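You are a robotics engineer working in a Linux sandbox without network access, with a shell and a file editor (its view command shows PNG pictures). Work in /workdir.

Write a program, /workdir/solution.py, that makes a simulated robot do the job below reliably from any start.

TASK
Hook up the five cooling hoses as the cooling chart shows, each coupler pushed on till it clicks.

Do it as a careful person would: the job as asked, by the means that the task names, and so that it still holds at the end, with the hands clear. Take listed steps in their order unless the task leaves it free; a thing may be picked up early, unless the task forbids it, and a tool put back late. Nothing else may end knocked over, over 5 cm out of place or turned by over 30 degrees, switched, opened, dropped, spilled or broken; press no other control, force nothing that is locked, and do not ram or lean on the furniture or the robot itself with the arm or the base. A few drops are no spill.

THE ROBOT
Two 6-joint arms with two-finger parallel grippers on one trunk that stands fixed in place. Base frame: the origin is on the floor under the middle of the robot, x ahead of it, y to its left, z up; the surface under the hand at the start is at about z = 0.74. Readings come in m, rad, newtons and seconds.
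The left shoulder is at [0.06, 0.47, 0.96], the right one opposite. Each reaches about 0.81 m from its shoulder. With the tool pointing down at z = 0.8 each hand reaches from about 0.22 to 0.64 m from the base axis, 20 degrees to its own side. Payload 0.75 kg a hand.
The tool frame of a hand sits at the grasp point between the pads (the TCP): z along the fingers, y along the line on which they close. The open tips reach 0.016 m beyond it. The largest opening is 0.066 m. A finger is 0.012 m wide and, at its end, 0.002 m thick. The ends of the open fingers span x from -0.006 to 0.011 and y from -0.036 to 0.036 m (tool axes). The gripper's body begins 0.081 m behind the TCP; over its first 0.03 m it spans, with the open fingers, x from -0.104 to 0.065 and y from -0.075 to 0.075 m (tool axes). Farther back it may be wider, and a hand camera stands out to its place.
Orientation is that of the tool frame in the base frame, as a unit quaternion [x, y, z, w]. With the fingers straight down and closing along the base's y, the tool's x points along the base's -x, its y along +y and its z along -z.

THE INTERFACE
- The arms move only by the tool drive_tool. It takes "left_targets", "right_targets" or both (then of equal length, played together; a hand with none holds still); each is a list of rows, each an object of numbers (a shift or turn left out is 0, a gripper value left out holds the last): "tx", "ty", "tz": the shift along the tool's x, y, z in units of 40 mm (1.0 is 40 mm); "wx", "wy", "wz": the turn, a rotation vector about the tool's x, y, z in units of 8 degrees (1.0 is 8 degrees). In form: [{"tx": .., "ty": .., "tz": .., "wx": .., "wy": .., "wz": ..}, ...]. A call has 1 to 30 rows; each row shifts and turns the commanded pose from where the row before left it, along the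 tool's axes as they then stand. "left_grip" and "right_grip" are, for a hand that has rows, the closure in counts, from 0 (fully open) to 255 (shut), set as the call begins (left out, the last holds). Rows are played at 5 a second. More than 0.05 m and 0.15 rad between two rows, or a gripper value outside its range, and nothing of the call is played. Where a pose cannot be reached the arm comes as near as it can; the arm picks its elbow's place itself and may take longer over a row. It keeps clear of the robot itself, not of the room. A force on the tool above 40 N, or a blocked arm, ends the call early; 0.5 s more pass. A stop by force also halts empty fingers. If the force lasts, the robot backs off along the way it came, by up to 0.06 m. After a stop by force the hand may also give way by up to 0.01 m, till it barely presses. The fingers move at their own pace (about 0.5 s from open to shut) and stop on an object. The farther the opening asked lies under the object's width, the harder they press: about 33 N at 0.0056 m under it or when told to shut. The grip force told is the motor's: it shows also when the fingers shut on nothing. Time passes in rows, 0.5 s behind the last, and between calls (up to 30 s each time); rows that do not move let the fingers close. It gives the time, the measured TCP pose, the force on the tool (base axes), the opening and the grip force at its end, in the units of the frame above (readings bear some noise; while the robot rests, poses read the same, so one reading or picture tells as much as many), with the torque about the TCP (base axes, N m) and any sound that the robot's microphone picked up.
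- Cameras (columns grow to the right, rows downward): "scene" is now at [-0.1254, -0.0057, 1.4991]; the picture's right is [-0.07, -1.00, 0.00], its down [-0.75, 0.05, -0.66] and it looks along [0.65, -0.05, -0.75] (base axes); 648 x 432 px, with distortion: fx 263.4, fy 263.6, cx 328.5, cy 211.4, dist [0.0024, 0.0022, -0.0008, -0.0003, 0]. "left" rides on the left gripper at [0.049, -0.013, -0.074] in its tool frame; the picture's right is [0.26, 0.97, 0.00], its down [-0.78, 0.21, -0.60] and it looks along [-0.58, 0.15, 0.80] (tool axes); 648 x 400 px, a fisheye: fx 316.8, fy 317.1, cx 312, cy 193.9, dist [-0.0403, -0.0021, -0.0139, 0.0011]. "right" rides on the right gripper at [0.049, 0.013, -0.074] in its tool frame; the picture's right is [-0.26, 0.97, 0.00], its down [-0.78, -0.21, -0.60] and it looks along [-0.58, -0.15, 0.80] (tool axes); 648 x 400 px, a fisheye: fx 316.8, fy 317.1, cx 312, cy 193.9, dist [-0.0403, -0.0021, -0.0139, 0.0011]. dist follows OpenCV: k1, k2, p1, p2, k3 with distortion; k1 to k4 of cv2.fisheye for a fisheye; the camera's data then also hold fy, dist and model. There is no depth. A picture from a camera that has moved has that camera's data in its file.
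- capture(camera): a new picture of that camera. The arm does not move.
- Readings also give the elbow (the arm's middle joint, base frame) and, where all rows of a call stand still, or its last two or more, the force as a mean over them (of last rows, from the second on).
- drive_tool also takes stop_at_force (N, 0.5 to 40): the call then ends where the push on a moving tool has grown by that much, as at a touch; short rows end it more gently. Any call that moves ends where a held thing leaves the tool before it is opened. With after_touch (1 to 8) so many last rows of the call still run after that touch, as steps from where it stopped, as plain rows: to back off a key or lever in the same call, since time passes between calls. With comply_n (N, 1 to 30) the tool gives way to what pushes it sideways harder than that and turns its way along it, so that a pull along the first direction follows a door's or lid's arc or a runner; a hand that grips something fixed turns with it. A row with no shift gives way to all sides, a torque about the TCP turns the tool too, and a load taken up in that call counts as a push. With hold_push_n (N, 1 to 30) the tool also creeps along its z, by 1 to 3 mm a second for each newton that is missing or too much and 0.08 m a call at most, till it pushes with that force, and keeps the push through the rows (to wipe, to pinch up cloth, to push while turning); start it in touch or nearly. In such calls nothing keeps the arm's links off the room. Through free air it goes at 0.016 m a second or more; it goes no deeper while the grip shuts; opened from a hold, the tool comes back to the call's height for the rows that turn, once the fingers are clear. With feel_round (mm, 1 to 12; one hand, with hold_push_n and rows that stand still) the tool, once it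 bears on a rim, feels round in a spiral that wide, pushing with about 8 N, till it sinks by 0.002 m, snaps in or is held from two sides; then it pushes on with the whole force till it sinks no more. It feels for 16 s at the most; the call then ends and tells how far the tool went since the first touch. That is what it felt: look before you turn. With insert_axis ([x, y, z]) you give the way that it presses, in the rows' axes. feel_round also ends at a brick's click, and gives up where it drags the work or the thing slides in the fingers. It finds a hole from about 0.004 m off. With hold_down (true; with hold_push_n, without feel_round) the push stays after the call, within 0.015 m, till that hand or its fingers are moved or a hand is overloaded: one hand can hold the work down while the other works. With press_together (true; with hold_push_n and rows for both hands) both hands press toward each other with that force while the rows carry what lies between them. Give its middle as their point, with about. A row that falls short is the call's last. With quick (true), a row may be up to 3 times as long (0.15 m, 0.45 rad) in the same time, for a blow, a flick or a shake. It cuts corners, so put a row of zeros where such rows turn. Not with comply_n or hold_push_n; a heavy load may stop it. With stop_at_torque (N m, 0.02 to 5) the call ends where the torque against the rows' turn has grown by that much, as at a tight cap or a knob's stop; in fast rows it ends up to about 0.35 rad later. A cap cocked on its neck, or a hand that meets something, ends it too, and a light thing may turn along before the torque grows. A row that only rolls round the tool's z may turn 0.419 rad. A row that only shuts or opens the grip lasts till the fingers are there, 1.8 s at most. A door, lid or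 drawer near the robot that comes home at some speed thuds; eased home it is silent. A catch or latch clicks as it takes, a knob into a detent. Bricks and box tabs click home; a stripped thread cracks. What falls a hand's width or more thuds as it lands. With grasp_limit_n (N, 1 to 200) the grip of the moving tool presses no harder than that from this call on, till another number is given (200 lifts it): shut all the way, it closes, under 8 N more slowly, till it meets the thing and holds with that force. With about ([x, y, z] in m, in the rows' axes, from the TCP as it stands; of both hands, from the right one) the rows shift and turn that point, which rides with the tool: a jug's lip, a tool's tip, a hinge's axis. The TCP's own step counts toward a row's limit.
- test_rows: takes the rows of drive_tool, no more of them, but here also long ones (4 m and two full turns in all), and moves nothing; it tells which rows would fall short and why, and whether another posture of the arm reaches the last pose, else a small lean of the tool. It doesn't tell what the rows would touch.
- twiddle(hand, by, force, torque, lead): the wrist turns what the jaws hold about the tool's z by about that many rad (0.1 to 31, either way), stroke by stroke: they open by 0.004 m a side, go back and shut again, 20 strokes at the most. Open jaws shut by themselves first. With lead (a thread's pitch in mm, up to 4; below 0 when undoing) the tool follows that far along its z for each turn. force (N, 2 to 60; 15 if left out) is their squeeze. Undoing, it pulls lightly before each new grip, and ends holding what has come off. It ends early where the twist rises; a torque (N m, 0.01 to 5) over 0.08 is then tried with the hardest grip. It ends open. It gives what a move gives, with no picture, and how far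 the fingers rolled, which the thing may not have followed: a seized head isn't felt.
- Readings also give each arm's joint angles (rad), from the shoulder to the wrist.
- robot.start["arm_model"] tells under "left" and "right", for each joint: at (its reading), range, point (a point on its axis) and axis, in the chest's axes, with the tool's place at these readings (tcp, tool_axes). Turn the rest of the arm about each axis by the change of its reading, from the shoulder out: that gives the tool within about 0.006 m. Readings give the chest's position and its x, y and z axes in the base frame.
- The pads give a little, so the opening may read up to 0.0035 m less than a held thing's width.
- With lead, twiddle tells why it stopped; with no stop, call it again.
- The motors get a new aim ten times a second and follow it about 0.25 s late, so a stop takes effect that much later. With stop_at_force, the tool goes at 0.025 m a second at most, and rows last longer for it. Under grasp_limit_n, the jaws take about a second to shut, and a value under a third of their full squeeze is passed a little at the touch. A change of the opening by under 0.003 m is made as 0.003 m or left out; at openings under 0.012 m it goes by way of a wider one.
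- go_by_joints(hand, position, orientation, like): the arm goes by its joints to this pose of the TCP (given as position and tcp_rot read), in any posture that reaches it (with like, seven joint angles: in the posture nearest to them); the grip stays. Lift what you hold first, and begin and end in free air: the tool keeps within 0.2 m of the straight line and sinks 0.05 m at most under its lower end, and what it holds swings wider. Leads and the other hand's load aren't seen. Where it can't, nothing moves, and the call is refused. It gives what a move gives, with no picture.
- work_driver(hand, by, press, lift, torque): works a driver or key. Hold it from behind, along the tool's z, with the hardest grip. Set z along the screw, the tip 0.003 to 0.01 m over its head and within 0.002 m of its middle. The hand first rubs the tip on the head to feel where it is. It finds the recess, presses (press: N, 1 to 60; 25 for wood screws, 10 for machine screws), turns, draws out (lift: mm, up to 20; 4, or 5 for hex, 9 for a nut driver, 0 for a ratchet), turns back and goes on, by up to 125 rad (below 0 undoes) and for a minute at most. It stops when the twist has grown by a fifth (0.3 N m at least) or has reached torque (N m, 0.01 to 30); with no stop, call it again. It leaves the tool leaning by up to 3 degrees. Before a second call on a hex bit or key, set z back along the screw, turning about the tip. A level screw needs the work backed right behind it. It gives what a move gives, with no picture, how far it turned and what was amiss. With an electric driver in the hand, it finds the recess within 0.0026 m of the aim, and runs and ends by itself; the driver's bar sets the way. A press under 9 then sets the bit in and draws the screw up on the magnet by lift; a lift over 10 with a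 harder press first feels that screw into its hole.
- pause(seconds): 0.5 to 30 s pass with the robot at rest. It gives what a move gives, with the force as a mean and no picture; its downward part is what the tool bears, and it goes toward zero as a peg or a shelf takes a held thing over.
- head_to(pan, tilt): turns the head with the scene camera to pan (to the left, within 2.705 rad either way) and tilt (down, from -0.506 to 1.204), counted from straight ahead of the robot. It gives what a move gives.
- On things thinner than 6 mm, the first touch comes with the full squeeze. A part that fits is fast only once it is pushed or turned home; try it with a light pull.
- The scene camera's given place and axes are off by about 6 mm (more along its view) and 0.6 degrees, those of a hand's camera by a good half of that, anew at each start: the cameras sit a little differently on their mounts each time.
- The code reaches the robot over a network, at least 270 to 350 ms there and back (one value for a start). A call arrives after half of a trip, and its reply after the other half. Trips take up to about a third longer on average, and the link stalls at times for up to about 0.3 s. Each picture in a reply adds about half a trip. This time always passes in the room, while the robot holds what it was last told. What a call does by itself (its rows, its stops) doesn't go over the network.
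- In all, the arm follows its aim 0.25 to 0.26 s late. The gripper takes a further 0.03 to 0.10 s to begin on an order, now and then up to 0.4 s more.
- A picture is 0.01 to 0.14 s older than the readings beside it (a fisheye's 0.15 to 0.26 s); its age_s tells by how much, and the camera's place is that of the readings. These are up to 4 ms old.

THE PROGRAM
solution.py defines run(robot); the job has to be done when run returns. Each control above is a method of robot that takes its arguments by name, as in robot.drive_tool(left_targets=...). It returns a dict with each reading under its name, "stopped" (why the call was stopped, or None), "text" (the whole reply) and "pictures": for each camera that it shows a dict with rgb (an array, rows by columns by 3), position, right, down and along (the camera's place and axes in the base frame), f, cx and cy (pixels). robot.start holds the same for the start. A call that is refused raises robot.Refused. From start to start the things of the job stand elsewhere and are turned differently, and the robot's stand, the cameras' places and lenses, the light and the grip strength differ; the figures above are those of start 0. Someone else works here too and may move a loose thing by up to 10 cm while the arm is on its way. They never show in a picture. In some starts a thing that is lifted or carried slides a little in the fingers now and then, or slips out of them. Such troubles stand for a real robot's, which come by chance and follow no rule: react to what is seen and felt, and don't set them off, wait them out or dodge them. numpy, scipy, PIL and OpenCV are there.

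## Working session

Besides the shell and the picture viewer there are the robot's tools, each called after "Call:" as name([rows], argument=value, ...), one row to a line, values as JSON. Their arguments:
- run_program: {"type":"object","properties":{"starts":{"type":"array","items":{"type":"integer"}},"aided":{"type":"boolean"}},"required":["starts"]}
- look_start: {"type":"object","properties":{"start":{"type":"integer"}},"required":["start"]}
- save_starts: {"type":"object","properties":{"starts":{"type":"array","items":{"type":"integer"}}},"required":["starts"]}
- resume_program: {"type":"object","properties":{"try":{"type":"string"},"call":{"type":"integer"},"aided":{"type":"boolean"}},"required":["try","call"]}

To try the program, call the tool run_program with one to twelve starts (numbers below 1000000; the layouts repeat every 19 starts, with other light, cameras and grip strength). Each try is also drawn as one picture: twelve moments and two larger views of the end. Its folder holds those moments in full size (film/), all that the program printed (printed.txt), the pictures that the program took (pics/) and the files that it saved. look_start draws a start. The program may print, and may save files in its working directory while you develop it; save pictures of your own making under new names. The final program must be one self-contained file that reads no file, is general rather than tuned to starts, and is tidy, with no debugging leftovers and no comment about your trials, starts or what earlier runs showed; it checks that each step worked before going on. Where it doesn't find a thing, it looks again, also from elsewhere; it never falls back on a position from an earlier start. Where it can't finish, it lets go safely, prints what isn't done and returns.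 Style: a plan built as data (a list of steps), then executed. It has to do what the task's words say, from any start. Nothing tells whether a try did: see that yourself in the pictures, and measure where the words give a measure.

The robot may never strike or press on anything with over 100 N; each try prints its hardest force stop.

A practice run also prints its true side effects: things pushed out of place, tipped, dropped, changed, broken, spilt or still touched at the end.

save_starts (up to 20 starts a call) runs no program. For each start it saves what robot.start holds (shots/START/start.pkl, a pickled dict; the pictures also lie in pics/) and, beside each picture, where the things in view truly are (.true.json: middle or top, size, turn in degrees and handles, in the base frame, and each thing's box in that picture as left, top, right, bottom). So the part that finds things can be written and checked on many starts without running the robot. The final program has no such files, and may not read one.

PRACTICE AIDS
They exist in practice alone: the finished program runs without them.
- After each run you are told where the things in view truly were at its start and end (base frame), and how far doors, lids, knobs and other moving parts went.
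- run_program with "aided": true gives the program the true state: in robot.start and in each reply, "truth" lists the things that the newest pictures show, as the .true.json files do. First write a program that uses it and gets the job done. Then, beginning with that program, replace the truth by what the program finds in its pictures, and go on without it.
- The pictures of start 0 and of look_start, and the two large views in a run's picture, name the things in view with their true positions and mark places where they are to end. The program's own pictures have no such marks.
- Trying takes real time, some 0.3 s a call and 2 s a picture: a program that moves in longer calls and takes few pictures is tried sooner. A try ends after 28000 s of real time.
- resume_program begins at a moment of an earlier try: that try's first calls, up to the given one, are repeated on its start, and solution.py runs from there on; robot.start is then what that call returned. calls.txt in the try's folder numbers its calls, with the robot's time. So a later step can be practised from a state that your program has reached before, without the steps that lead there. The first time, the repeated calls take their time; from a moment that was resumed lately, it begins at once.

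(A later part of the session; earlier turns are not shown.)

```bash
cd /workdir && cat src/c_fit.py src/d_models.py
```

```text
# ------------------------------------------------- fitting solids to pictures

BRASS, BLUE, RED, BLACK, WHITE = range(5)
COLOURS = (BLUE, RED, BLACK)
WIDE_SEARCH = (16, 12, 8, 5, 3, 3)      # how many pixels off an edge is looked for, round by round


class View:
    """A picture, split into one channel for each colour that matters."""

    def __init__(self, picture):
        self.camera = Camera(picture)
        rgb = blur(np.asarray(picture["rgb"], np.float32), 0.6)
        top, low = rgb.max(2), rgb.min(2)
        grey = (top - low < 0.2 * top) & (top > 0.55 * np.percentile(top, 97))
        white = np.median(rgb[grey], axis=0) if grey.sum() > 100 else np.full(3, 180.0)
        self.rgb = rgb = (rgb / white).astype(np.float32)
        r, g, b = np.moveaxis(rgb, 2, 0)
        total = r + g + b + 0.15
        light = np.log(rgb.max(2) + 0.12) / 1.3
        self.channels = np.stack([np.clip((np.minimum(r, g) - b) / total / 0.27, 0, 1),
                                  np.clip((b - r) / total / 0.45, 0, 1),
                                  np.clip(((r - g) / total - 0.15) / 0.4, 0, 1),
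                                  -light, light], -1).astype(np.float32)
        self.clear = np.ones(top.shape, np.float32)
        if self.camera.fisheye:
            v, u = np.indices(top.shape)
            self.clear[np.hypot(u - self.camera.centre[0], v - self.camera.centre[1]) > 0.96 * self.camera.f[0]] = 0

    def hide(self, camera, parts, margin=3):
        """Marks the pixels that these solids cover as telling nothing."""
        for corners, _ in parts:
            rim = corners[hull(corners, camera.place, corners.mean(0) - camera.place)[0]]
            rim = np.linspace(rim, np.roll(rim, -1, 0), 8, endpoint=False, axis=1).reshape(-1, 3)
            rim = np.round(camera.pixel(rim)).astype(np.int32)
            cv2.fillPoly(self.clear, [rim], 0)
            cv2.polylines(self.clear, [rim], True, 0, 2 * margin + 1)

    def at(self, pixels, kinds):
        """Each pixel's value in its own channel, and whether it can be seen."""
        u, v = pixels[..., 0], pixels[..., 1]
        kinds = np.broadcast_to(kinds, u.shape)
        return (map_coordinates(self.channels, [v, u, kinds], order=1, mode="nearest"),
                map_coordinates(self.clear, [v, u], order=0))

    def edges(self, pixels, outward, kinds, reach):
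        """Looks along the normals for the place where each colour ends."""
        s = np.arange(-reach - 1.5, reach + 1.6, 0.5)
        grid = pixels[:, None] + outward[:, None] * s[:, None]
        value, clear = self.at(grid, kinds[:, None])
        colour = sample(self.rgb, grid)
        drop = (value[:, :-6] - value[:, 6:]) * clear[:, :-6] * clear[:, 6:]
        steep = np.linalg.norm(colour[:, 2:-4] - colour[:, 4:-2], axis=-1)
        score = np.maximum(drop, 0) ** 2 * steep ** 0.7
        s = s[3:-3]
        row = np.arange(len(pixels))
        best = np.clip(np.argmax(score * np.exp(-(s / reach) ** 2), 1), 1, len(s) - 2)
        a, b, c = (score[row, best + i] for i in (-1, 0, 1))
        peak = (b >= a) & (b >= c)
        offset = s[best] + 0.25 * (a - c) / np.minimum(a - 2 * b + c, -1e-9) * peak
        return offset, ramp(drop[row, best], 0.06, 0.25) * peak, clear[:, len(s) // 2 + 3]


def prism(x0, x1, r0, r1=None, sides=20, phase=0.0, at=(0, 0, 0)):
    a = phase + np.arange(sides) * 2 * np.pi / sides
    return np.vstack([np.c_[np.full(sides, x), r * np.cos(a), r * np.sin(a)]
                      for x, r in ((x0, r0), (x1, r1 or r0))]) + at


def box(xs, ys, zs):
    return np.array(list(itertools.product(xs, ys, zs)))


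def flatten(points, eye, toward):
    """Where points appear from eye on a plane across toward."""
    w = unit(np.asarray(toward, float))
    u = unit(np.cross(w, np.eye(3)[np.argmin(np.abs(w))]))
    d = points - eye
    return np.stack([d @ u, d @ np.cross(w, u)], -1) / np.maximum(d @ w, 1e-4)[..., None]


def hull(corners, eye, toward):
    flat = flatten(corners, eye, toward)
    order = cv2.convexHull((flat * 1000).astype(np.float32), returnPoints=False).ravel()
    return order, flat[order]


def outline(parts, eye, toward, spacing):
    """Points on the visible outlines of convex solids that are listed from near to far.

    Gives for each point its place, a second one along the outline, its colour and its solid.
    """
    rims = [hull(corners, eye, toward) for corners, _ in parts]
    found = []
    for i, ((corners, kind), (order, _)) in enumerate(zip(parts, rims)):
        if kind is None:
            continue
        rim = corners[np.r_[order, order[0]]]
        run = np.r_[0, np.cumsum(np.linalg.norm(np.diff(unit(rim - eye), axis=0), axis=1) + 1e-9)]
        marks = np.linspace(0, run[-1], 2 * max(8, int(run[-1] / spacing)) + 1)[1::2]
        k = np.searchsorted(run, marks) - 1
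        along = rim[k + 1] - rim[k]
        points = rim[k] + along * ((marks - run[k]) / np.diff(run)[k])[:, None]
        found.append((points, points + 1e-4 * unit(along), np.full(len(k), kind), np.full(len(k), i)))
    points, ahead, kinds, owner = map(np.concatenate, zip(*found))
    flat, shown = flatten(points, eye, toward), np.ones(len(points), bool)
    for i, ((_, kind), (_, rim)) in enumerate(zip(parts, rims)):
        side = unit(np.roll(rim, -1, 0) - rim)
        d = flat[:, None] - rim
        inside = (side[:, 0] * d[..., 1] - side[:, 1] * d[..., 0]).min(1) > -0.003
        shown &= ~(inside & ((owner > i) | ((owner < i) & (kinds == kind))))
    return points[shown], ahead[shown], kinds[shown], owner[shown]


def normals(camera, points, ahead):
    pixels = camera.pixel(points)
    t = unit(camera.pixel(ahead) - pixels)
    return pixels, np.stack([t[..., 1], -t[..., 0]], -1)


@dataclass
class Fit:
    x: np.ndarray            # the parameters
    information: np.ndarray  # their inverse covariance
    support: np.ndarray      # for each outline point in view, how well the picture bears it out
    owner: np.ndarray        # and the solid that it belongs to

    def share(self, solids=None):
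        s = self.support if solids is None else self.support[np.isin(self.owner, solids)]
        return s.sum() / max(len(s), 8)


def fit(view, camera_of, outline_of, x, mean, information, reaches, noise=1.5):
    """Moves a model till its outline lies on the picture's edges.

    camera_of(x) is the camera in the model's frame; mean and information are what is known of x.
    """
    x = np.array(x, float)
    for reach in reaches:
        camera = camera_of(x)
        points, ahead, kinds, owner = outline_of(camera.place)
        pixels, outward = normals(camera, points, ahead)
        offset, strength, clear = view.edges(pixels, outward, kinds, reach)
        slope = np.stack([((camera_of(x + 1e-5 * e).pixel(points) - pixels) * outward).sum(1) / 1e-5
                          for e in np.eye(len(x))], 1)
        step, width = np.zeros(len(x)), 0.3 + 0.25 * reach
        for _ in range(6):
            agree = strength / (1 + ((offset - slope @ step) / width) ** 2) ** 2
            weighted = slope.T * agree / max(noise, width) ** 2
            total = weighted @ slope + information
            step = np.linalg.solve(total, weighted @ offset + information @ (mean - x))
        x = x + step
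    support = strength / (1 + ((offset - slope @ step) / 1.5) ** 4)
    return Fit(x, total, support[clear > 0], owner[clear > 0])


def known(*spreads):
    return np.diag(1 / np.square(spreads))


def contrast(view, camera, points, ahead, kinds, gap):
    """For each of many placings of an outline, how much more of its colour it has inside than outside."""
    pixels, outward = normals(camera, points, ahead)
    (inner, a), (outer, b) = (view.at(pixels + outward * gap * s, kinds) for s in (-1, 1))
    return (np.clip(inner - outer, -0.6, 0.6) * a * b).mean(-1)


# ------------------------------------------------------------ shapes (metres)

def finger_parts(gap):
    """The fingers in the tool frame."""
    blade = np.array([[0.0095, 0, 0.016], [-0.0003, 0, 0.016], [0.0095, 0.002, 0.016], [-0.0003, 0.002, 0.016],
                      [0.0218, 0.007, -0.045], [0.0218, 0.0285, -0.045],
                      [-0.0277, 0.0076, -0.06], [-0.0277, 0.0285, -0.06]])
    bulge = prism(0.01, 0.0261, 0.0123)[:, [1, 0, 2]] + [0.0163, 0, -0.0506]
    return [((v + Y * gap / 2) * [1, k, 1], BLACK) for k in (1, -1) for v in (bulge, blade)]


def palm_parts(gap):
    return [(box([-0.035, 0.022], [k * (gap / 2 + 0.007), k * 0.075], [-0.075, -0.055]), BLACK) for k in (1, -1)]


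def mount_of(view, nominal, gap):
    """Where the hand's camera truly sits in the tool frame, from the outline of the fingers."""
    def camera_of(x):
        return nominal.at(nominal.place + x[:3], nominal.axes @ turn(x[3:]))

    def outline_of(eye):
        edge = outline(finger_parts(gap), eye, nominal.axes[:, 2], 0.02)
        return [a[edge[0][:, 2] > -0.052] for a in edge]

    fits = [fit(view, camera_of, outline_of, np.r_[nominal.axes[:, 2] * d, 0, 0, 0], np.zeros(6),
                known(*[0.004] * 3, *[0.004] * 3), (30, 20, 12, 8, 5, 3, 3)) for d in (-0.007, 0, 0.007)]
    best = max(fits, key=Fit.share)
    return camera_of(best.x), best.share()


# A coupler's frame is at its middle, with x toward its mouth.
MOUTH, TAIL = 0.022, -0.022
HOSE_LENGTH = 0.40


def coupler_parts(colour):
    return [(prism(-0.034, TAIL, 0.0043), colour), (prism(TAIL, -0.0085, 0.0062), None),
            (prism(-0.0085, 0.006, 0.0109, sides=6, phase=np.pi / 2), BRASS), (prism(0.006, 0.0103, 0.0097), colour),
            (np.vstack([prism(0.0103, 0.0211, 0.0098), prism(0.0211, MOUTH, 0.0098, 0.0089)]), BRASS)]


def fit_coupler(view, guess, spreads, reaches=WIDE_SEARCH[1:], starts=((0, 0),)):
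    """Refines a coupler's pose. The spreads are for its shift along its own axes, its yaw and its rise."""
    parts, eye = coupler_parts(guess.colour), view.camera

    def moved(x):
        return Coupler(guess.colour, guess.place + frame(guess.yaw, guess.rise) @ x[:3],
                       guess.yaw + x[3], rise=guess.rise + x[4], roll=guess.roll + x[5])

    def camera_of(x):
        coupler = moved(x)
        return eye.within(coupler.place, coupler.axes)

    def outline_of(place):
        order = sorted(parts, key=lambda part: abs(part[0][:, 0].mean() - place[0]))
        edge = outline(order, place, -place, 0.008)
        return [a[edge[0][:, 0] > -0.0335] for a in edge]

    best = max((fit(view, camera_of, outline_of, [along, 0, 0, 0, rise, roll], [0, 0, 0, 0, 0, roll],
                    known(*spreads, 0.5), reaches)
                for along, rise in starts for roll in (0, np.pi / 6)), key=Fit.share)
    found = moved(best.x)
    found.score = best.support.sum() / max(len(best.support), 60)
    return found


def hose_colour(view, coupler):
    """The colour of the hose just behind a coupler."""
    pixels = view.camera.pixel([coupler.point(along) for along in np.arange(-0.034, -0.026, 0.001)])
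    blue, red = (np.median(view.at(pixels, kind)[0]) for kind in (BLUE, RED))
    return BLACK if max(blue, red) < 0.3 else BLUE if blue > red else RED


# The rig's frame is on the table under the middle of the mould's face, with x into the mould.
PORTS = dict(zip("AB123456CD", 0.05 * np.array([5.5, 4.5, 2.5, 1.5, 0.5, -0.5, -1.5, -2.5, -4.5, -5.5])))
PORT_HEIGHT, NIPPLE_TIP, SEATED = 0.045, -0.0219, -0.0302
BODIES = [(box([0, 0.05], [0.1956, 0.3044], [0.0069, 0.0705]), BLUE),
          (box([0, 0.05], [-0.3044, -0.1956], [0.0069, 0.0705]), RED),
          (box([0, 0.13], [-0.154, 0.154], [0, 0.09]), None)]
FRONTS = [(box([-0.0022], [-0.15, 0.15], [0.072, 0.089]), WHITE), (box([0.0002], [-0.175, 0.175], [0, 0.0173]), BLACK)]


def nipple_parts(port):
    at = (0, PORTS[port], PORT_HEIGHT)
    head = np.vstack([prism(NIPPLE_TIP, -0.019, 0.0034, 0.0043, at=at), prism(-0.019, -0.0162, 0.0043, at=at)])
    return [(prism(NIPPLE_TIP, NIPPLE_TIP + 1e-4, 0.0026, at=at), BLACK), (head, BRASS),
            (prism(-0.0162, -0.0085, 0.0038, at=at), BRASS),
            (prism(-0.0085, -0.001, 0.009, sides=6, phase=np.pi / 2, at=at), BRASS)]


def seated_parts(port, colour):
    at = (0, PORTS[port], PORT_HEIGHT)
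    return [(prism(SEATED + x0, SEATED + x1, radius, sides=12, at=at), kind) for x0, x1, radius, kind in (
        (-0.04, -0.0085, 0.0062, None), (-0.0085, 0.006, 0.0102, BRASS), (0.006, 0.0103, 0.0097, colour),
        (0.0103, MOUTH, 0.0098, BRASS))] + nipple_parts(port)[-1:]


class Rig:
    """The mould between its supply and return blocks."""

    def __init__(self, place, yaw):
        self.place, self.yaw, self.axes = np.array(place), yaw, frame(yaw)
        self.taken = {}     # port: colour of the coupler on it

    def point(self, local):
        return self.place + np.asarray(local) @ self.axes.T

    def port(self, name, along=0.0):
        return self.point([along, PORTS[name], PORT_HEIGHT])

    def local(self, points):
        return (points - self.place) @ self.axes

    def seen_by(self, camera):
        return camera.within(self.place, self.axes)

    def outline(self, eye, spacing=0.012):
        """The rig's visible edges from a place in its own frame; the long ones are thinned out."""
        aside = {p: abs(y - eye[1]) for p, y in PORTS.items()}
        small = [part for p in sorted(aside, key=aside.get) if aside[p] < 2 * abs(eye[0])
                 for part in (seated_parts(p, self.taken[p]) if p in self.taken else nipple_parts(p))]
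        bodies = sorted(BODIES, key=lambda part: abs(part[0][:, 1].mean() - eye[1]))
        edge = outline(small + FRONTS + bodies, eye, X, spacing)
        points, _, kinds, owner = edge
        keep = ((owner < len(small)) | (np.arange(len(owner)) % 3 == 0)) & ~((kinds == WHITE) & (points[:, 2] > 0.085))
        return [a[keep] for a in edge]

    def hide_in(self, view):
        whole = [(box([-0.002, 0.14], [-0.178, 0.178], [0, 0.0165]), None)]
        for port, y in PORTS.items():
            front, radius = (SEATED - 0.012, 0.012) if port in self.taken else (NIPPLE_TIP, 0.009)
            whole.append((prism(front, 0, radius, sides=8, at=(0, y, PORT_HEIGHT)), None))
        view.hide(self.seen_by(view.camera), whole + BODIES, 1)


def fit_hand(view, rig, place, covariance):
    """How a hand at place has to be shifted and turned so that its camera shows the rig as the view does."""
    eye = view.camera

    def camera_of(x):
        twist = turn(x[3:])
        return rig.seen_by(eye.at(place + x[:3] + twist @ (eye.place - place), twist @ eye.axes))

    points, ahead, kinds, _ = rig.outline(rig.local(eye.place), 0.03)
    spread, swing = np.sqrt(np.diag(covariance)).reshape(2, 3).max(1).clip([0.003, 0.015])
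    steps = np.linspace(-2.2 * spread, 2.2 * spread, 15)
    shifts = np.array(list(itertools.product(steps[1::3], steps, steps[2:-2])))
    guesses = []
    for roll in (-swing, 0, swing):
        moved = (shifts @ rig.axes)[:, None]
        score = contrast(view, camera_of(np.r_[0, 0, 0, roll, 0, 0]), points - moved, ahead - moved, kinds, 4)
        guesses.append(np.r_[shifts[score.argmax()], roll, 0, 0])
    return max((fit(view, camera_of, rig.outline, guess, np.zeros(6), np.linalg.inv(covariance), WIDE_SEARCH)
                for guess in [np.zeros(6)] + guesses), key=Fit.share)
```

```bash
cd /workdir && ./build.sh && cat src/f_scene.py
```

```text
1794 solution.py


# -------------------------------------------------------------- the whole scene

def find_rig(view):
    """The rig in a scene view, from its blue and its red block; None if they aren't there."""
    table = TableMap(view, (0.35, -0.6), (0.8, 0.6), TABLE + PORT_HEIGHT)
    blue, red = (cv2.blur(table.maps[..., k], (45, 25)) for k in (BLUE, RED))
    half = round(0.25 / CELL)
    blue, red = (cv2.dilate(m, np.ones((15, 1))) * 0.7 + m * 0.3 for m in (blue, red))
    both = blue[:, 2 * half:] * red[:, :-2 * half]
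    if both.max() < 0.1:
        return None
    i, j = np.argwhere(both > 0.9 * both.max()).mean(0)
    place = np.r_[table.low + np.array([i, j + half]) * CELL - [0.02, 0], TABLE]
    rig, eye = Rig(place, 0.0), view.camera

    def camera_of(x):
        return Rig(place + [*x[:2], 0], x[2]).seen_by(eye.at(eye.place + Z * x[3], eye.axes))

    best = max((fit(view, camera_of, lambda e: rig.outline(e, 0.003), [d, 0, yaw, 0], np.zeros(4),
                    known(0.03, 0.03, 0.1, 0.01), (8, 6, 4, 3, 2, 2))
                for d in (-0.015, 0, 0.015) for yaw in (-0.06, 0, 0.06)), key=Fit.share)
    return Rig(place + [*best.x[:2], 0], best.x[2]) if best.share() > 0.25 else None


def align_scene(view, rig):
    """The scene camera as it has to sit in its given frame to show the rig as the view does."""
    eye = view.camera

    def corrected(x):
        return eye.at(eye.place + x[:3], turn(x[3:]) @ eye.axes)

    best = fit(view, lambda x: rig.seen_by(corrected(x)), lambda e: rig.outline(e, 0.003), np.zeros(6),
               np.zeros(6), known(0.01, 0.01, 0.01, 0.008, 0.008, 0.008), (6, 4, 3, 2, 2))
    return corrected(best.x).within(eye.place, eye.axes)


def pairings(items, singles=False):
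    """All ways to split items into pairs; a single is paired with None."""
    if not items:
        yield []
        return
    for other in [None] * singles + items[1:]:
        for rest in pairings([i for i in items[1:] if i != other], singles):
            yield [(items[0], other)] + rest


def read_chart(view, rig):
    """The chart's hoses as (colour, left port, right port); None if it can't be read.

    The chart leans behind the mould. It shows the ports in their true order and spacing between a blue
    and a red box, and each hose as a U below them.
    """
    ys, zs = np.meshgrid(np.arange(0.45, -0.45, -CELL), np.arange(0.36, -0.02, -CELL))
    pixels = view.camera.pixel(rig.point(np.stack([0.25 + 0.4 * zs, ys, zs], -1)))
    rgb = sample(view.rgb, pixels)
    centres = []
    for colour in (BLUE, RED):
        ink = cv2.morphologyEx(sample(view.channels[..., colour], pixels), cv2.MORPH_CLOSE, np.ones((15, 15)))
        ink = cv2.blur(cv2.morphologyEx(ink, cv2.MORPH_OPEN, np.ones((13, 13))), (5, 5)) * (zs > 0.08)
        if ink.max() < 0.2:
            return None
        _, _, stats, middles = cv2.connectedComponentsWithStats(np.uint8(ink > 0.5 * ink.max()))
        centres.append(middles[1 + stats[1:, cv2.CC_STAT_AREA].argmax()])
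    across = (centres[1] - centres[0]) / 10
    light = blur(rgb.min(2), 0.8)
    ink = 1 - light / np.maximum(cv2.morphologyEx(light, cv2.MORPH_CLOSE, np.ones((9, 9))), 0.01)
    t = np.linspace(0.1, np.pi - 0.1, 40)
    u, v = np.sign(np.cos(t)) * np.abs(np.cos(t)) ** 0.85, np.sin(t) ** 0.85
    readings = []
    for shear, grow in itertools.product((-0.1, -0.05, 0, 0.05, 0.1), (-0.015, 0, 0.015)):
        down, arcs = np.array([shear, 1]) * np.linalg.norm(across), {}
        for a, b in itertools.combinations(PORTS, 2):
            depth = 1.3 + np.arange(0.6, 4.2, 0.06)[:, None] * v
            side = -10 * (PORTS[a] + PORTS[b] + (PORTS[a] - PORTS[b]) * u) * (1 + grow * depth)
            curves = np.mean(centres, 0) + side[..., None] * across + depth[..., None] * down
            inked = np.sort(sample(ink, curves), axis=1)[:, :20].mean(1)
            arcs[a, b] = inked.max(), curves[inked.argmax()]
        readings += [([arcs[pair] for pair in pairs], pairs) for pairs in pairings(list(PORTS))]
    arcs, pairs = max(readings, key=lambda reading: sum(inked for inked, _ in reading[0]))
    if min(inked for inked, _ in arcs) < 0.1:
        return None
    paper = np.percentile(sample(rgb, arcs[0][1][None] + 0.4 * down)[0], 80, axis=0)
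    hoses = []
    for (_, curve), (a, b) in zip(arcs, pairs):
        r, g, bl = np.median(1 - sample(rgb, curve[None])[0] / paper, axis=0)
        hoses.append((BLUE if bl < 0.77 * r else RED if r < 0.65 * bl else BLACK, a, b))
    return hoses


@dataclass(eq=False)
class Hose:
    colour: int
    ends: list          # each a loose Coupler, the name of the port that it is on, or None if it isn't seen
    path: np.ndarray    # from the first end to the second
    doubt: float = 0.0  # near 0 if no other way of pairing the ends comes into question

    @property
    def ports(self):
        return [end for end in self.ends if isinstance(end, str)]

    @property
    def loose(self):
        return [end for end in self.ends if isinstance(end, Coupler)]

    def path_from(self, end):
        return self.path if end is self.ends[0] else self.path[::-1]

    def opens(self, end):
        """1 if the hose's bend lies to the left of this end as it points ahead, else -1."""
        return -1 if wrap(np.diff(heading(np.diff(self.path_from(end), axis=0)))).sum() > 0 else 1

    def end(self, side):
        """The loose end from which the hose bends to this side, if there is one, else another."""
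        return max(self.loose, key=lambda coupler: side * self.opens(coupler))

    def points(self):
        """Points that cover the hose and its loose couplers."""
        return np.vstack([self.path] + [c.place + box([-0.014, -0.004, 0.006, 0.016], [-0.005, 0.005], [0])
                                        @ frame(c.yaw).T for c in self.loose])


def in_space(path, camera, plugged):
    """A path on the map as points in space. A hose droops from each end that is plugged in."""
    run = np.linspace(0, HOSE_LENGTH, len(path))
    from_port = np.minimum(run if plugged[0] else np.inf, run[::-1] if plugged[1] else np.full(len(run), np.inf))
    heights = 0.005 + (PORT_HEIGHT - 0.005) * np.cos(np.pi / 2 * np.minimum(from_port / 0.22, 1)) ** 2
    return camera.on_level(camera.pixel(np.c_[path, np.full(len(path), LYING)]), TABLE + heights[:, None])


def find_hoses(table, camera, rig, chart, sightings):
    """The chart's hoses on a map, each with its ends."""
    def tail(end):
        if isinstance(end, Coupler):
            return end.point(TAIL), end.yaw + np.pi
        a, b = camera.on_level(camera.pixel([rig.port(end, SEATED + TAIL - d) for d in (0, 0.01)]), LYING)
        return a, heading(b - a)

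    def hose(colour, ends, path, doubt):
        return Hose(colour, ends, in_space(path, camera, [isinstance(end, str) for end in ends]), doubt)

    hoses, halves = [], []
    for colour, a, b in chart:
        if a in rig.taken and b in rig.taken:
            cost, path = table.trace(colour, *tail(a), [tail(b)])[0]
            hoses.append(hose(colour, [a, b], path, ramp(cost, 15, 25)))
            table.fade(colour, path)
        else:
            halves += [port for port in (a, b) if port in rig.taken]
    loose = table.couplers([colour for colour, *ports in chart for port in ports if port not in rig.taken], sightings)
    for colour in COLOURS:
        ends = [port for port in halves if rig.taken[port] == colour] + [c for c in loose if c.colour == colour]
        tails = [tail(end) for end in ends]
        traces = [table.trace(colour, *start, tails) for start in tails]

        def link(i, j):
            if j is None:
                return traces[i][-1][0] + 6, traces[i][-1][1]
            there, back = traces[i][j], traces[j][i]
            return there if there[0] <= back[0] else (back[0], back[1][::-1])

        options = sorted((sum(link(*pair)[0] for pair in pairs), n, pairs)
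                         for n, pairs in enumerate(pairings(list(range(len(ends))), True)))
        least, _, pairs = options[0]
        for i, j in pairs:
            rivals = [cost for cost, _, other in options
                      if any(b is not None and (a, b) != (i, j) and {a, b} & {i, j} for a, b in other)]
            doubt = np.exp((least - min(rivals, default=np.inf)) / 2)
            hoses.append(hose(colour, [ends[i], None if j is None else ends[j]], link(i, j)[1], doubt))
    return hoses


def lies_under(table, hose, other):
    """How surely, from 0 to 1, a hose lies under another one."""
    apart = np.linalg.norm(hose.path[:, None, :2] - other.points()[:, :2], axis=-1).min(1)
    if apart.min() > 0.008:
        return 0.0
    if hose.colour == other.colour:
        return 0.3

    def hidden(a, b):
        points = np.linspace(a.path[:-1], a.path[1:], 4, endpoint=False).reshape(-1, 3)
        near = np.linalg.norm(points[:, None, :2] - b.points()[:, :2], axis=-1).min(1) < 0.007
        own, theirs = (table.at(table.maps[..., h.colour], points[near]) for h in (a, b))
        return np.maximum(theirs - own, 0).sum() + 0.2

    under, over = hidden(hose, other), hidden(other, hose)
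    return under / (under + over)
```

Call:
run_program(starts=[101], aided=true)

```text
start 101: the program ran to its end; ended at 886 s after 468 calls; force stops 0; side effects: none; picture: runs/031_start101/film.png
truly, at the start (base frame, m): blue hose middle [0.263, 0.192, 0.749]; blue hose coupler middle [0.375, 0.247, 0.75], turned -87.0 degrees; blue hose coupler middle [0.38, 0.154, 0.751], turned -84.0 degrees; blue hose middle [0.357, -0.083, 0.75]; blue hose coupler middle [0.447, 0.001, 0.75], turned -75.0 degrees; blue hose coupler middle [0.486, -0.1, 0.75], turned -74.0 degrees; black hose middle [0.365, -0.392, 0.746]; black hose coupler middle [0.458, -0.305, 0.75], turned -72.0 degrees; black hose coupler middle [0.491, -0.408, 0.75], turned -72.0 degrees; red hose middle [0.359, 0.175, 0.746]; red hose coupler middle [0.483, 0.204, 0.75], turned -102.0 degrees; red hose coupler middle [0.459, 0.099, 0.75], turned -100.0 degrees; red hose middle [0.368, -0.093, 0.746]; red hose coupler middle [0.494, -0.046, 0.75], turned -91.0 degrees; red hose coupler middle [0.468, -0.16, 0.75], turned -93.0 degrees
truly, at the end (base frame, m): blue hose middle [0.398, 0.116, 0.763]; blue hose coupler middle [0.526, 0.225, 0.785], turned -90.0 degrees; blue hose coupler middle [0.45, -0.051, 0.752], turned -136.0 degrees; blue hose middle [0.412, 0.126, 0.773]; blue hose coupler middle [0.526, 0.175, 0.785], turned -90.0 degrees; blue hose coupler middle [0.526, 0.075, 0.785], turned -90.0 degrees; black hose middle [0.416, -0.048, 0.764]; black hose coupler middle [0.526, 0.025, 0.785], turned -91.0 degrees; black hose coupler middle [0.526, -0.125, 0.785], turned -90.0 degrees; red hose middle [0.425, -0.203, 0.777]; red hose coupler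 middle [0.525, -0.076, 0.785], turned -86.0 degrees; red hose coupler middle [0.526, -0.325, 0.785], turned -90.0 degrees; red hose middle [0.413, -0.225, 0.767]; red hose coupler middle [0.526, -0.175, 0.786], turned -90.0 degrees; red hose coupler middle [0.526, -0.275, 0.785], turned -90.0 degrees
Not done: the check by sight
```

```bash
cd /workdir && grep -E "PRINT|STOPPED|pushed|OVER|MOVE|survey|PLUG|HEARD" runs/031_start101/dbg.txt | cut -c1-260
```

```text
[21 38s p6] survey b[(388,256,7),(392,162,7)] b[(496,-92,14),(458,8,14)] r[(496,210,-7),(470,104,-7)] r[(506,-40,0),(478,-152,0)] k[(498,-400,14),(466,-298,14)]
[21 38s p6] MOVE 0 37.4 left pick:(458,8,14),15 lift: let_down:(400,347,-18) put_down:(441,452,0)
[43 97s p9] survey b[(438,448,-14),(402,338,-14)] b[(388,256,7),(392,162,7)] r[(496,210,-7),(472,104,-7)] r[(506,-40,0),(478,-152,0)] k[(498,-400,14),(466,-298,14)]
[43 97s p9] MOVE 1 30.4 right pick:(506,-40,0),20 lift: let_down:(451,-288,-21) plug:6
[55 140s p11] PLUG 6 right [0. 0.] lever 0.301
[72 164s p13] HEARD snap
[74 167s p13] pushed True
[80 175s p14] survey b[(438,448,-14),(402,338,-14)] b[(388,256,7),(392,162,7)] r['6',(424,-280,-37)] r[(496,210,-7),(472,104,-7)] k[(468,-298,14),(498,-400,14)]
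[80 175s p14] MOVE 1 0.0 right pick:(424,-280,-37),20 plug:C
[88 191s p16] PLUG C right [0. 0.] lever 0.201
[105 216s p18] HEARD snap
[107 219s p18] pushed True
[113 227s p19] survey r['6','C'] b[(438,448,-14),(402,338,-14)] b[(388,256,7),(392,162,7)] r[(496,210,-7),(472,104,-7)] k[(498,-400,14),(466,-298,14)]
[113 227s p19] MOVE 1 29.7 right pick:(498,-400,14),15 lift: let_down:(428,2,20) plug:5
[126 265s p21] PLUG 5 right [0. 0.] lever 0.351
[143 288s p23] HEARD snap
[145 291s p23] pushed True
[151 300s p24] survey r['6','C'] b[(438,448,-14),(402,338,-14)] b[(388,256,7),(392,162,7)] r[(496,210,-7),(470,104,-7)] k['5',(420,-2,37)]
[151 300s p24] MOVE 1 4.8 right pick:(420,-2,37),25 put_down:(413,47,42)
[168 332s p27] survey r['6','C'] b[(438,448,-14),(402,338,-14)] b[(388,256,7),(392,162,7)] r[(496,210,-7),(470,104,-7)] k['5',(422,42,45)]
[168 332s p27] MOVE 2 1.9 left pick:(422,42,45),20 plug:2
[176 350s p29] PLUG 2 left [ 0.24 -0.17] lever 0.439
[194 378s p31] HEARD snap
[196 381s p31] pushed True
[202 389s p32] survey k['2','5'] r['6','C'] b[(438,448,-14),(402,338,-14)] b[(388,256,7),(392,162,7)] r[(496,210,-7),(472,104,-7)]
[202 389s p32] MOVE 2 21.4 left pick:(472,104,-7),30 lift: let_down:(398,77,17) put_down:(438,-28,0)
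[211 414s p34] HEARD thud
[223 438s p35] survey k['2','5'] r['6','C'] b[(438,448,-14),(402,338,-14)] b[(394,264,37),(444,208,52)] r[(412,84,14),(444,-24,7)]
[223 438s p35] MOVE 3 9.4 right pick:(444,-24,7),20 lift: let_down:(451,-238,13) plug:D
[235 477s p37] PLUG D right [0.14 0.  ] lever 0.151
[252 500s p39] HEARD snap
[254 503s p39] pushed True
[260 511s p40] survey k['2','5'] r['6','C'] b[(438,448,-14),(402,338,-14)] b[(394,264,37),(444,208,52)] r['D',(428,-216,22)]
[260 511s p40] MOVE 3 0.9 right pick:(428,-216,22),15 plug:4
[268 528s p42] PLUG 4 right [0.09 0.17] lever 0.401
[285 555s p44] HEARD snap
[287 558s p44] pushed True
[293 566s p45] survey k['2','5'] r['4','D'] r['6','C'] b[(402,338,-14),(438,448,-14)] b[(394,264,37),(444,208,52)]
[293 566s p45] MOVE 3 5.5 left pick:(444,208,52),20 lift: let_down:(429,122,23) plug:3
[306 601s p47] PLUG 3 left [ 0.78 -0.35] lever 0.489
[324 629s p49] HEARD snap
[326 632s p49] HEARD pop
[326 632s p49] pushed True
[328 636s p49] PRINT plug: the left hand was held up
[330 639s p49] PRINT let_go: the left hand was held up
[333 644s p50] survey k['2','5'] r['4','D'] r['6','C'] b['3',None] b[(438,448,-14),(402,338,-14)] b[(432,126,29),None]
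[333 644s p50] MOVE 3 inf None 
[335 649s p51] survey k['2','5'] r['4','D'] r['6','C'] b['3',None] b[(398,340,-14),(434,448,-14)] b[(464,-58,0),None]
[335 649s p51] MOVE 3 inf None 
[337 654s p52] survey k['2','5'] r['4','D'] r['6','C'] b['3',None] b[(440,448,-14),(404,338,-14)] b[(434,126,29),None]
[337 654s p52] MOVE 3 inf None 
[339 658s p53] survey k['2','5'] r['4','D'] r['6','C'] b['3',None] b[(402,338,-14),(438,446,-14)] b[(432,126,29),None]
[339 658s p53] MOVE 3 inf None 
[341 664s p54] survey k['2','5'] r['4','D']0.09 r['6','C']1.0 b['3',(436,132,22)] b[(404,350,-14),(444,466,-14)]
[341 664s p54] MOVE 3 0.0 left pick:(436,132,22),20 plug:A
[350 682s p56] PLUG A left [ 0. -0.] lever 0.239
[367 708s p58] HEARD snap
[369 711s p58] pushed True
[376 721s p59] survey b['A','3']1.0 k['2','5'] r['4','D'] r['6','C'] b[(438,448,-14),(402,338,-14)]
[376 721s p59] MOVE 3 3.6 left pick:(438,448,-14),15 lift: let_down:(453,102,-14) plug:B
[384 737s p61] STOPPED stopped in row 7 (left hand): the held thing left the tool; the commanded pose is now the measured one
[384 737s p61] PRINT pick: the coupler slipped or caught on something
[391 746s p62] survey b['A','3']1.0 k['2','5'] r['4','D'] r['6','C'] b[(402,338,-14),(432,446,-14)]
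[391 746s p62] MOVE 3 5.8 left pick:(432,446,-14),10 lift: let_down:(453,102,-14) plug:B
[404 783s p64] PLUG B left [ 0. -0.] lever 0.289
[421 807s p66] HEARD snap
[423 810s p66] pushed True
[429 818s p67] survey b['A','3']1.0 k['2','5'] r['4','D'] r['6','C'] b['B',(442,88,-14)]
[429 818s p67] MOVE 3 0.1 left pick:(442,88,-14),20 plug:1
[437 835s p69] PLUG 1 left [ 0.06 -0.  ] lever 0.389
[454 862s p71] HEARD snap
[456 864s p71] pushed True
[462 873s p72] survey b['A','3']1.0 b['B','1'] k['2','5'] r['4','D'] r['6','C']
[464 877s p73] survey b['A','3']1.0 b['B','1'] k['2','5'] r['4','D'] r['6','C']
[466 881s p74] survey b['A','3']1.0 b['B','1'] k['2','5'] r['4','D'] r['6','C']
[468 885s p75] survey b['A','3']1.0 b['B','1'] k['2','5'] r['4','D'] r['6','C']
[468 885s p75] PRINT inspect: no hose shows between A and 3
[468 885s p75] PRINT Not done: the check by sight
```

View /workdir/runs/031_start101/film.png

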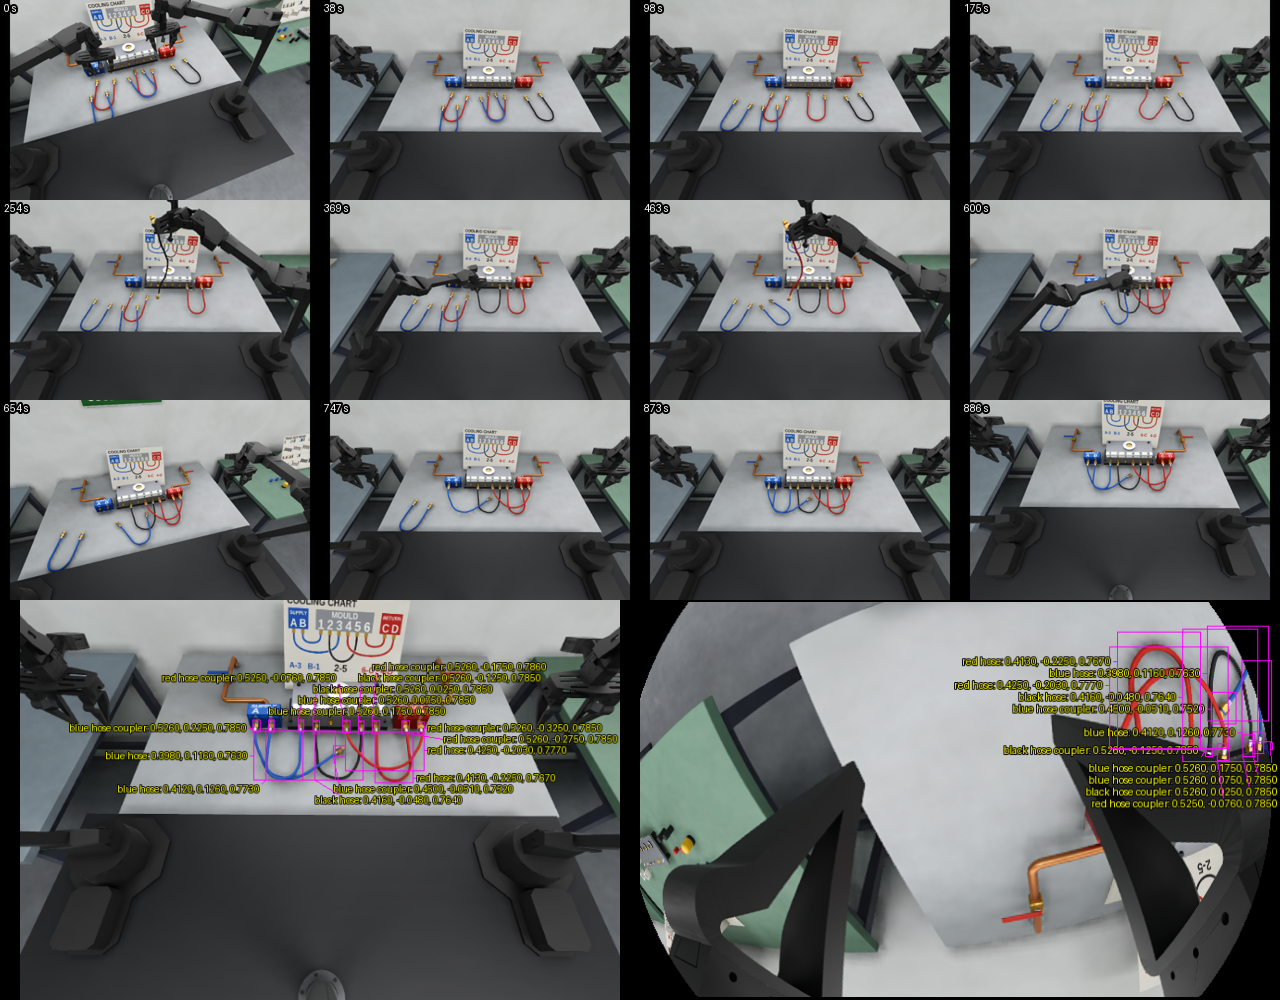

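```bash
cd /workdir && awk '/^\[(30[6-9]|31[0-9]|32[0-9]|33[0-3]) /' runs/031_start101/dbg.txt | cut -c1-220; echo; awk '/^\[(27[0-9]|28[0-9]|29[0-2]) /' runs/031_start101/dbg.txt | cut -c1-220; grep -l "HEARD pop" runs/*/dbg.txt; grep -h -o "HEARD .*" runs/*/dbg.txt | sort | uniq -c
```

```text
[306 601s p47]     move [0.7, 0.0, -0.1] [0.2, 0.2, 0.1] 0.0109 [0.9, -0.9, 1.2]
[306 601s p47] PLUG 3 left [ 0.78 -0.35] lever 0.489
[307 604s p47]     move [0.0, -0.6, -0.3] [0.1, 0.3, 0.2] 0.0109 [0.9, -0.6, 1.4]
[308 604s p48]   fit b[19.7, 0.2, -11.6] yaw-0.1 rise2.6 roll3.5 s0.71
[308 604s p48]   rig [0.7, -1.0, -0.2] [0.0, -0.4, 0.1] 0.67
[309 607s p48]     move [0.5, -1.3, 0.7] [-0.1, -0.0, -0.0] 0.0109 [0.7, 0.0, 1.1]
[310 607s p49]   fit b[20.3, 0.5, -12.2] yaw0.6 rise1.8 roll13.2 s0.77
[310 607s p49]   rig [-0.4, 0.7, 0.0] [-0.2, -0.0, -0.2] 0.7
[311 611s p49]     move [0.3, 0.8, 1.7] [0.2, -0.2, -0.1] 0.0109 [0.5, -0.5, 0.0]
[312 612s p49]     move [0.4, 0.4, -1.4] [0.1, 0.3, 0.1] 0.0109 [0.3, -0.7, 0.9]
[313 613s p49]     move [-0.0, -0.5, 1.3] [-0.1, 0.3, 0.2] 0.0109 [0.3, -0.4, 0.1]
[314 614s p49]     move [-0.8, -0.3, -1.4] [-0.0, 0.4, 0.3] 0.0109 [0.8, -0.2, 1.0]
[315 616s p49]     move [-0.7, -0.9, -0.2] [-0.1, 0.4, 0.2] 0.0109 [0.8, -0.2, 1.0]
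[316 617s p49]     press 0 [-42.2, -0.9, -0.2] [-0.0, 0.4, 0.1] [-11.5, 11.5, 2.4] 0.0109 [-0.  0.]
[317 619s p49]     press 2 [-37.8, 0.3, 0.2] [0.1, 0.4, 0.1] [-4.0, 1.7, 2.0] 0.0109 [-0.  0.]
[318 620s p49]     press 4 [-34.4, 0.8, 0.4] [0.2, 0.2, 0.0] [-11.0, 8.8, 2.5] 0.0109 [-0.  0.]
[319 622s p49]     press 6 [-32.1, 0.5, 0.3] [0.3, 0.1, -0.3] [-17.7, 12.4, 2.0] 0.0109 [-0.  0.]
[320 623s p49]     press 9 [-30.5, 0.8, -1.1] [0.7, 0.2, -0.4] [-22.6, 11.6, 2.3] 0.0109 [-0.  0.]
[321 625s p49]     press 12 [-30.0, 0.4, -0.9] [0.6, 0.1, -0.4] [-23.2, 11.3, 2.6] 0.0109 [-0.  0.]
[322 626s p49]     press 15 [-29.5, 1.0, -1.4] [0.7, 0.2, -0.4] [-25.7, 11.4, 2.5] 0.0109 [-0.  0.]
[323 628s p49]     press 18 [-29.0, 0.4, -1.2] [0.6, 0.1, -0.4] [-29.9, 12.2, 1.7] 0.0109 [-0.  0.]
[324 629s p49] HEARD snap
[324 629s p49]     press 20 [-23.4, 2.3, -0.9] [0.8, -0.4, -0.3] [-34.6, 18.5, 1.9] 0.0109 [-0.  0.]
[325 631s p49]     press 6 [-24.7, 0.1, 1.3] [0.7, 0.7, -0.2] [-1.3, 12.5, 4.3] 0.0109 [-0.  0.]
[326 632s p49] HEARD pop
[326 632s p49]     press 0 [-63.6, -24.1, -5.8] [1.1, 2.9, -2.5] [6.9, -3.2, -0.5] 0.0109 [0. 0.]
[326 632s p49] pushed True
[327 634s p49]     grip 148 0.0281
[328 636s p49] TROUBLE in move the left hand was held up
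[328 636s p49] TROUBLE in plug the left hand was held up
[328 636s p49] PRINT plug: the left hand was held up
[328 636s p49]   release
[329 637s p49]     grip 148 0.0281
[330 639s p49] TROUBLE in move the left hand was held up
[330 639s p49] PRINT let_go: the left hand was held up
[333 644s p50] survey k['2','5'] r['4','D'] r['6','C'] b['3',None] b[(438,448,-14),(402,338,-14)] b[(432,126,29),None]
[333 644s p50] MOVE 3 inf None 

[270 531s p43]   fit r[16.5, -0.3, -11.8] yaw0.3 rise-3.2 roll34.6 s0.63
[270 531s p43]   rig [1.9, -0.8, -0.8] [-0.3, 0.1, -0.2] 0.7
[271 534s p43]     move [1.1, -1.3, -0.3] [-0.0, 0.3, -0.2] 0.0109 [0.6, 1.1, 1.6]
[272 534s p44]   fit r[16.1, -0.5, -12.0] yaw-0.5 rise-4.3 roll35.8 s0.84
[272 534s p44]   rig [-0.5, 0.4, -0.6] [0.0, -0.1, 0.0] 0.79
[273 538s p44]     move [0.4, -0.3, 0.3] [-0.2, 0.2, 0.0] 0.0109 [0.4, 1.3, 1.4]
[274 539s p44]     move [-0.5, 1.6, -0.6] [-0.3, 0.4, 0.1] 0.0109 [0.7, 0.3, 1.8]
[275 541s p44]     move [-0.4, 0.4, -0.6] [-0.4, 0.3, 0.1] 0.0109 [0.9, 0.1, 2.1]
[276 542s p44]     move [-1.3, 0.0, 0.6] [-0.4, 0.3, 0.2] 0.0109 [1.7, 0.1, 1.8]
[277 543s p44]     move [-0.2, -0.0, -1.1] [-0.4, 0.5, 0.1] 0.0109 [1.7, 0.1, 1.8]
[278 544s p44]     press 0 [-41.9, -0.1, -0.4] [-0.4, 0.5, 0.2] [-9.5, -7.5, 1.7] 0.0109 [-0.  0.]
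[279 546s p44]     press 2 [-39.0, 0.0, 0.7] [-0.1, 0.2, 0.2] [-10.8, -8.1, 1.6] 0.0109 [-0.  0.]
[280 547s p44]     press 4 [-37.4, 0.2, 0.0] [-0.3, 0.2, 0.4] [-12.9, -7.8, 2.9] 0.0109 [-0.  0.]
[281 549s p44]     press 6 [-36.4, -0.1, 0.2] [-0.4, 0.3, 0.5] [-18.4, -11.1, 2.9] 0.0109 [-0.  0.]
[282 550s p44]     press 9 [-34.0, -0.0, 0.9] [-0.4, -0.0, 0.5] [-18.1, -8.4, 0.6] 0.0109 [-0.  0.]
[283 552s p44]     press 12 [-32.8, 0.1, 0.5] [-0.3, 0.3, 0.5] [-27.2, -12.7, 2.9] 0.0109 [-0.  0.]
[284 553s p44]     press 15 [-31.7, 0.9, 1.0] [-0.3, 0.2, 0.4] [-22.8, -6.3, 3.9] 0.0109 [-0.  0.]
[285 555s p44] HEARD snap
[285 555s p44]     press 18 [-28.0, 0.2, 1.3] [-0.2, -0.2, 0.4] [-28.5, -8.6, 0.5] 0.0109 [-0.  0.]
[286 556s p44]     press 6 [-28.0, 0.9, 1.7] [-0.3, 0.1, 0.4] [-22.0, -12.4, 4.7] 0.0109 [-0.  0.]
[287 558s p44]     press 0 [-28.5, 0.9, 0.8] [-0.3, -0.1, 0.1] [2.8, 2.6, -1.1] 0.0109 [0. 0.]
[287 558s p44] pushed True
[288 559s p44]     grip 148 0.0281
[289 561s p44]     move [1.2, -0.7, 0.7] [-0.2, 0.2, -0.2] 0.0281 [1.7, 0.1, 1.8]
[290 562s p44]     grip 0 0.0659
[291 564s p44]     move [2.3, -1.1, 1.9] [0.1, -0.0, -0.3] 0.0659 [1.7, 0.1, 1.8]
runs/015_start5/dbg.txt
runs/031_start101/dbg.txt
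      2 HEARD pop
    440 HEARD snap
     28 HEARD thud
```

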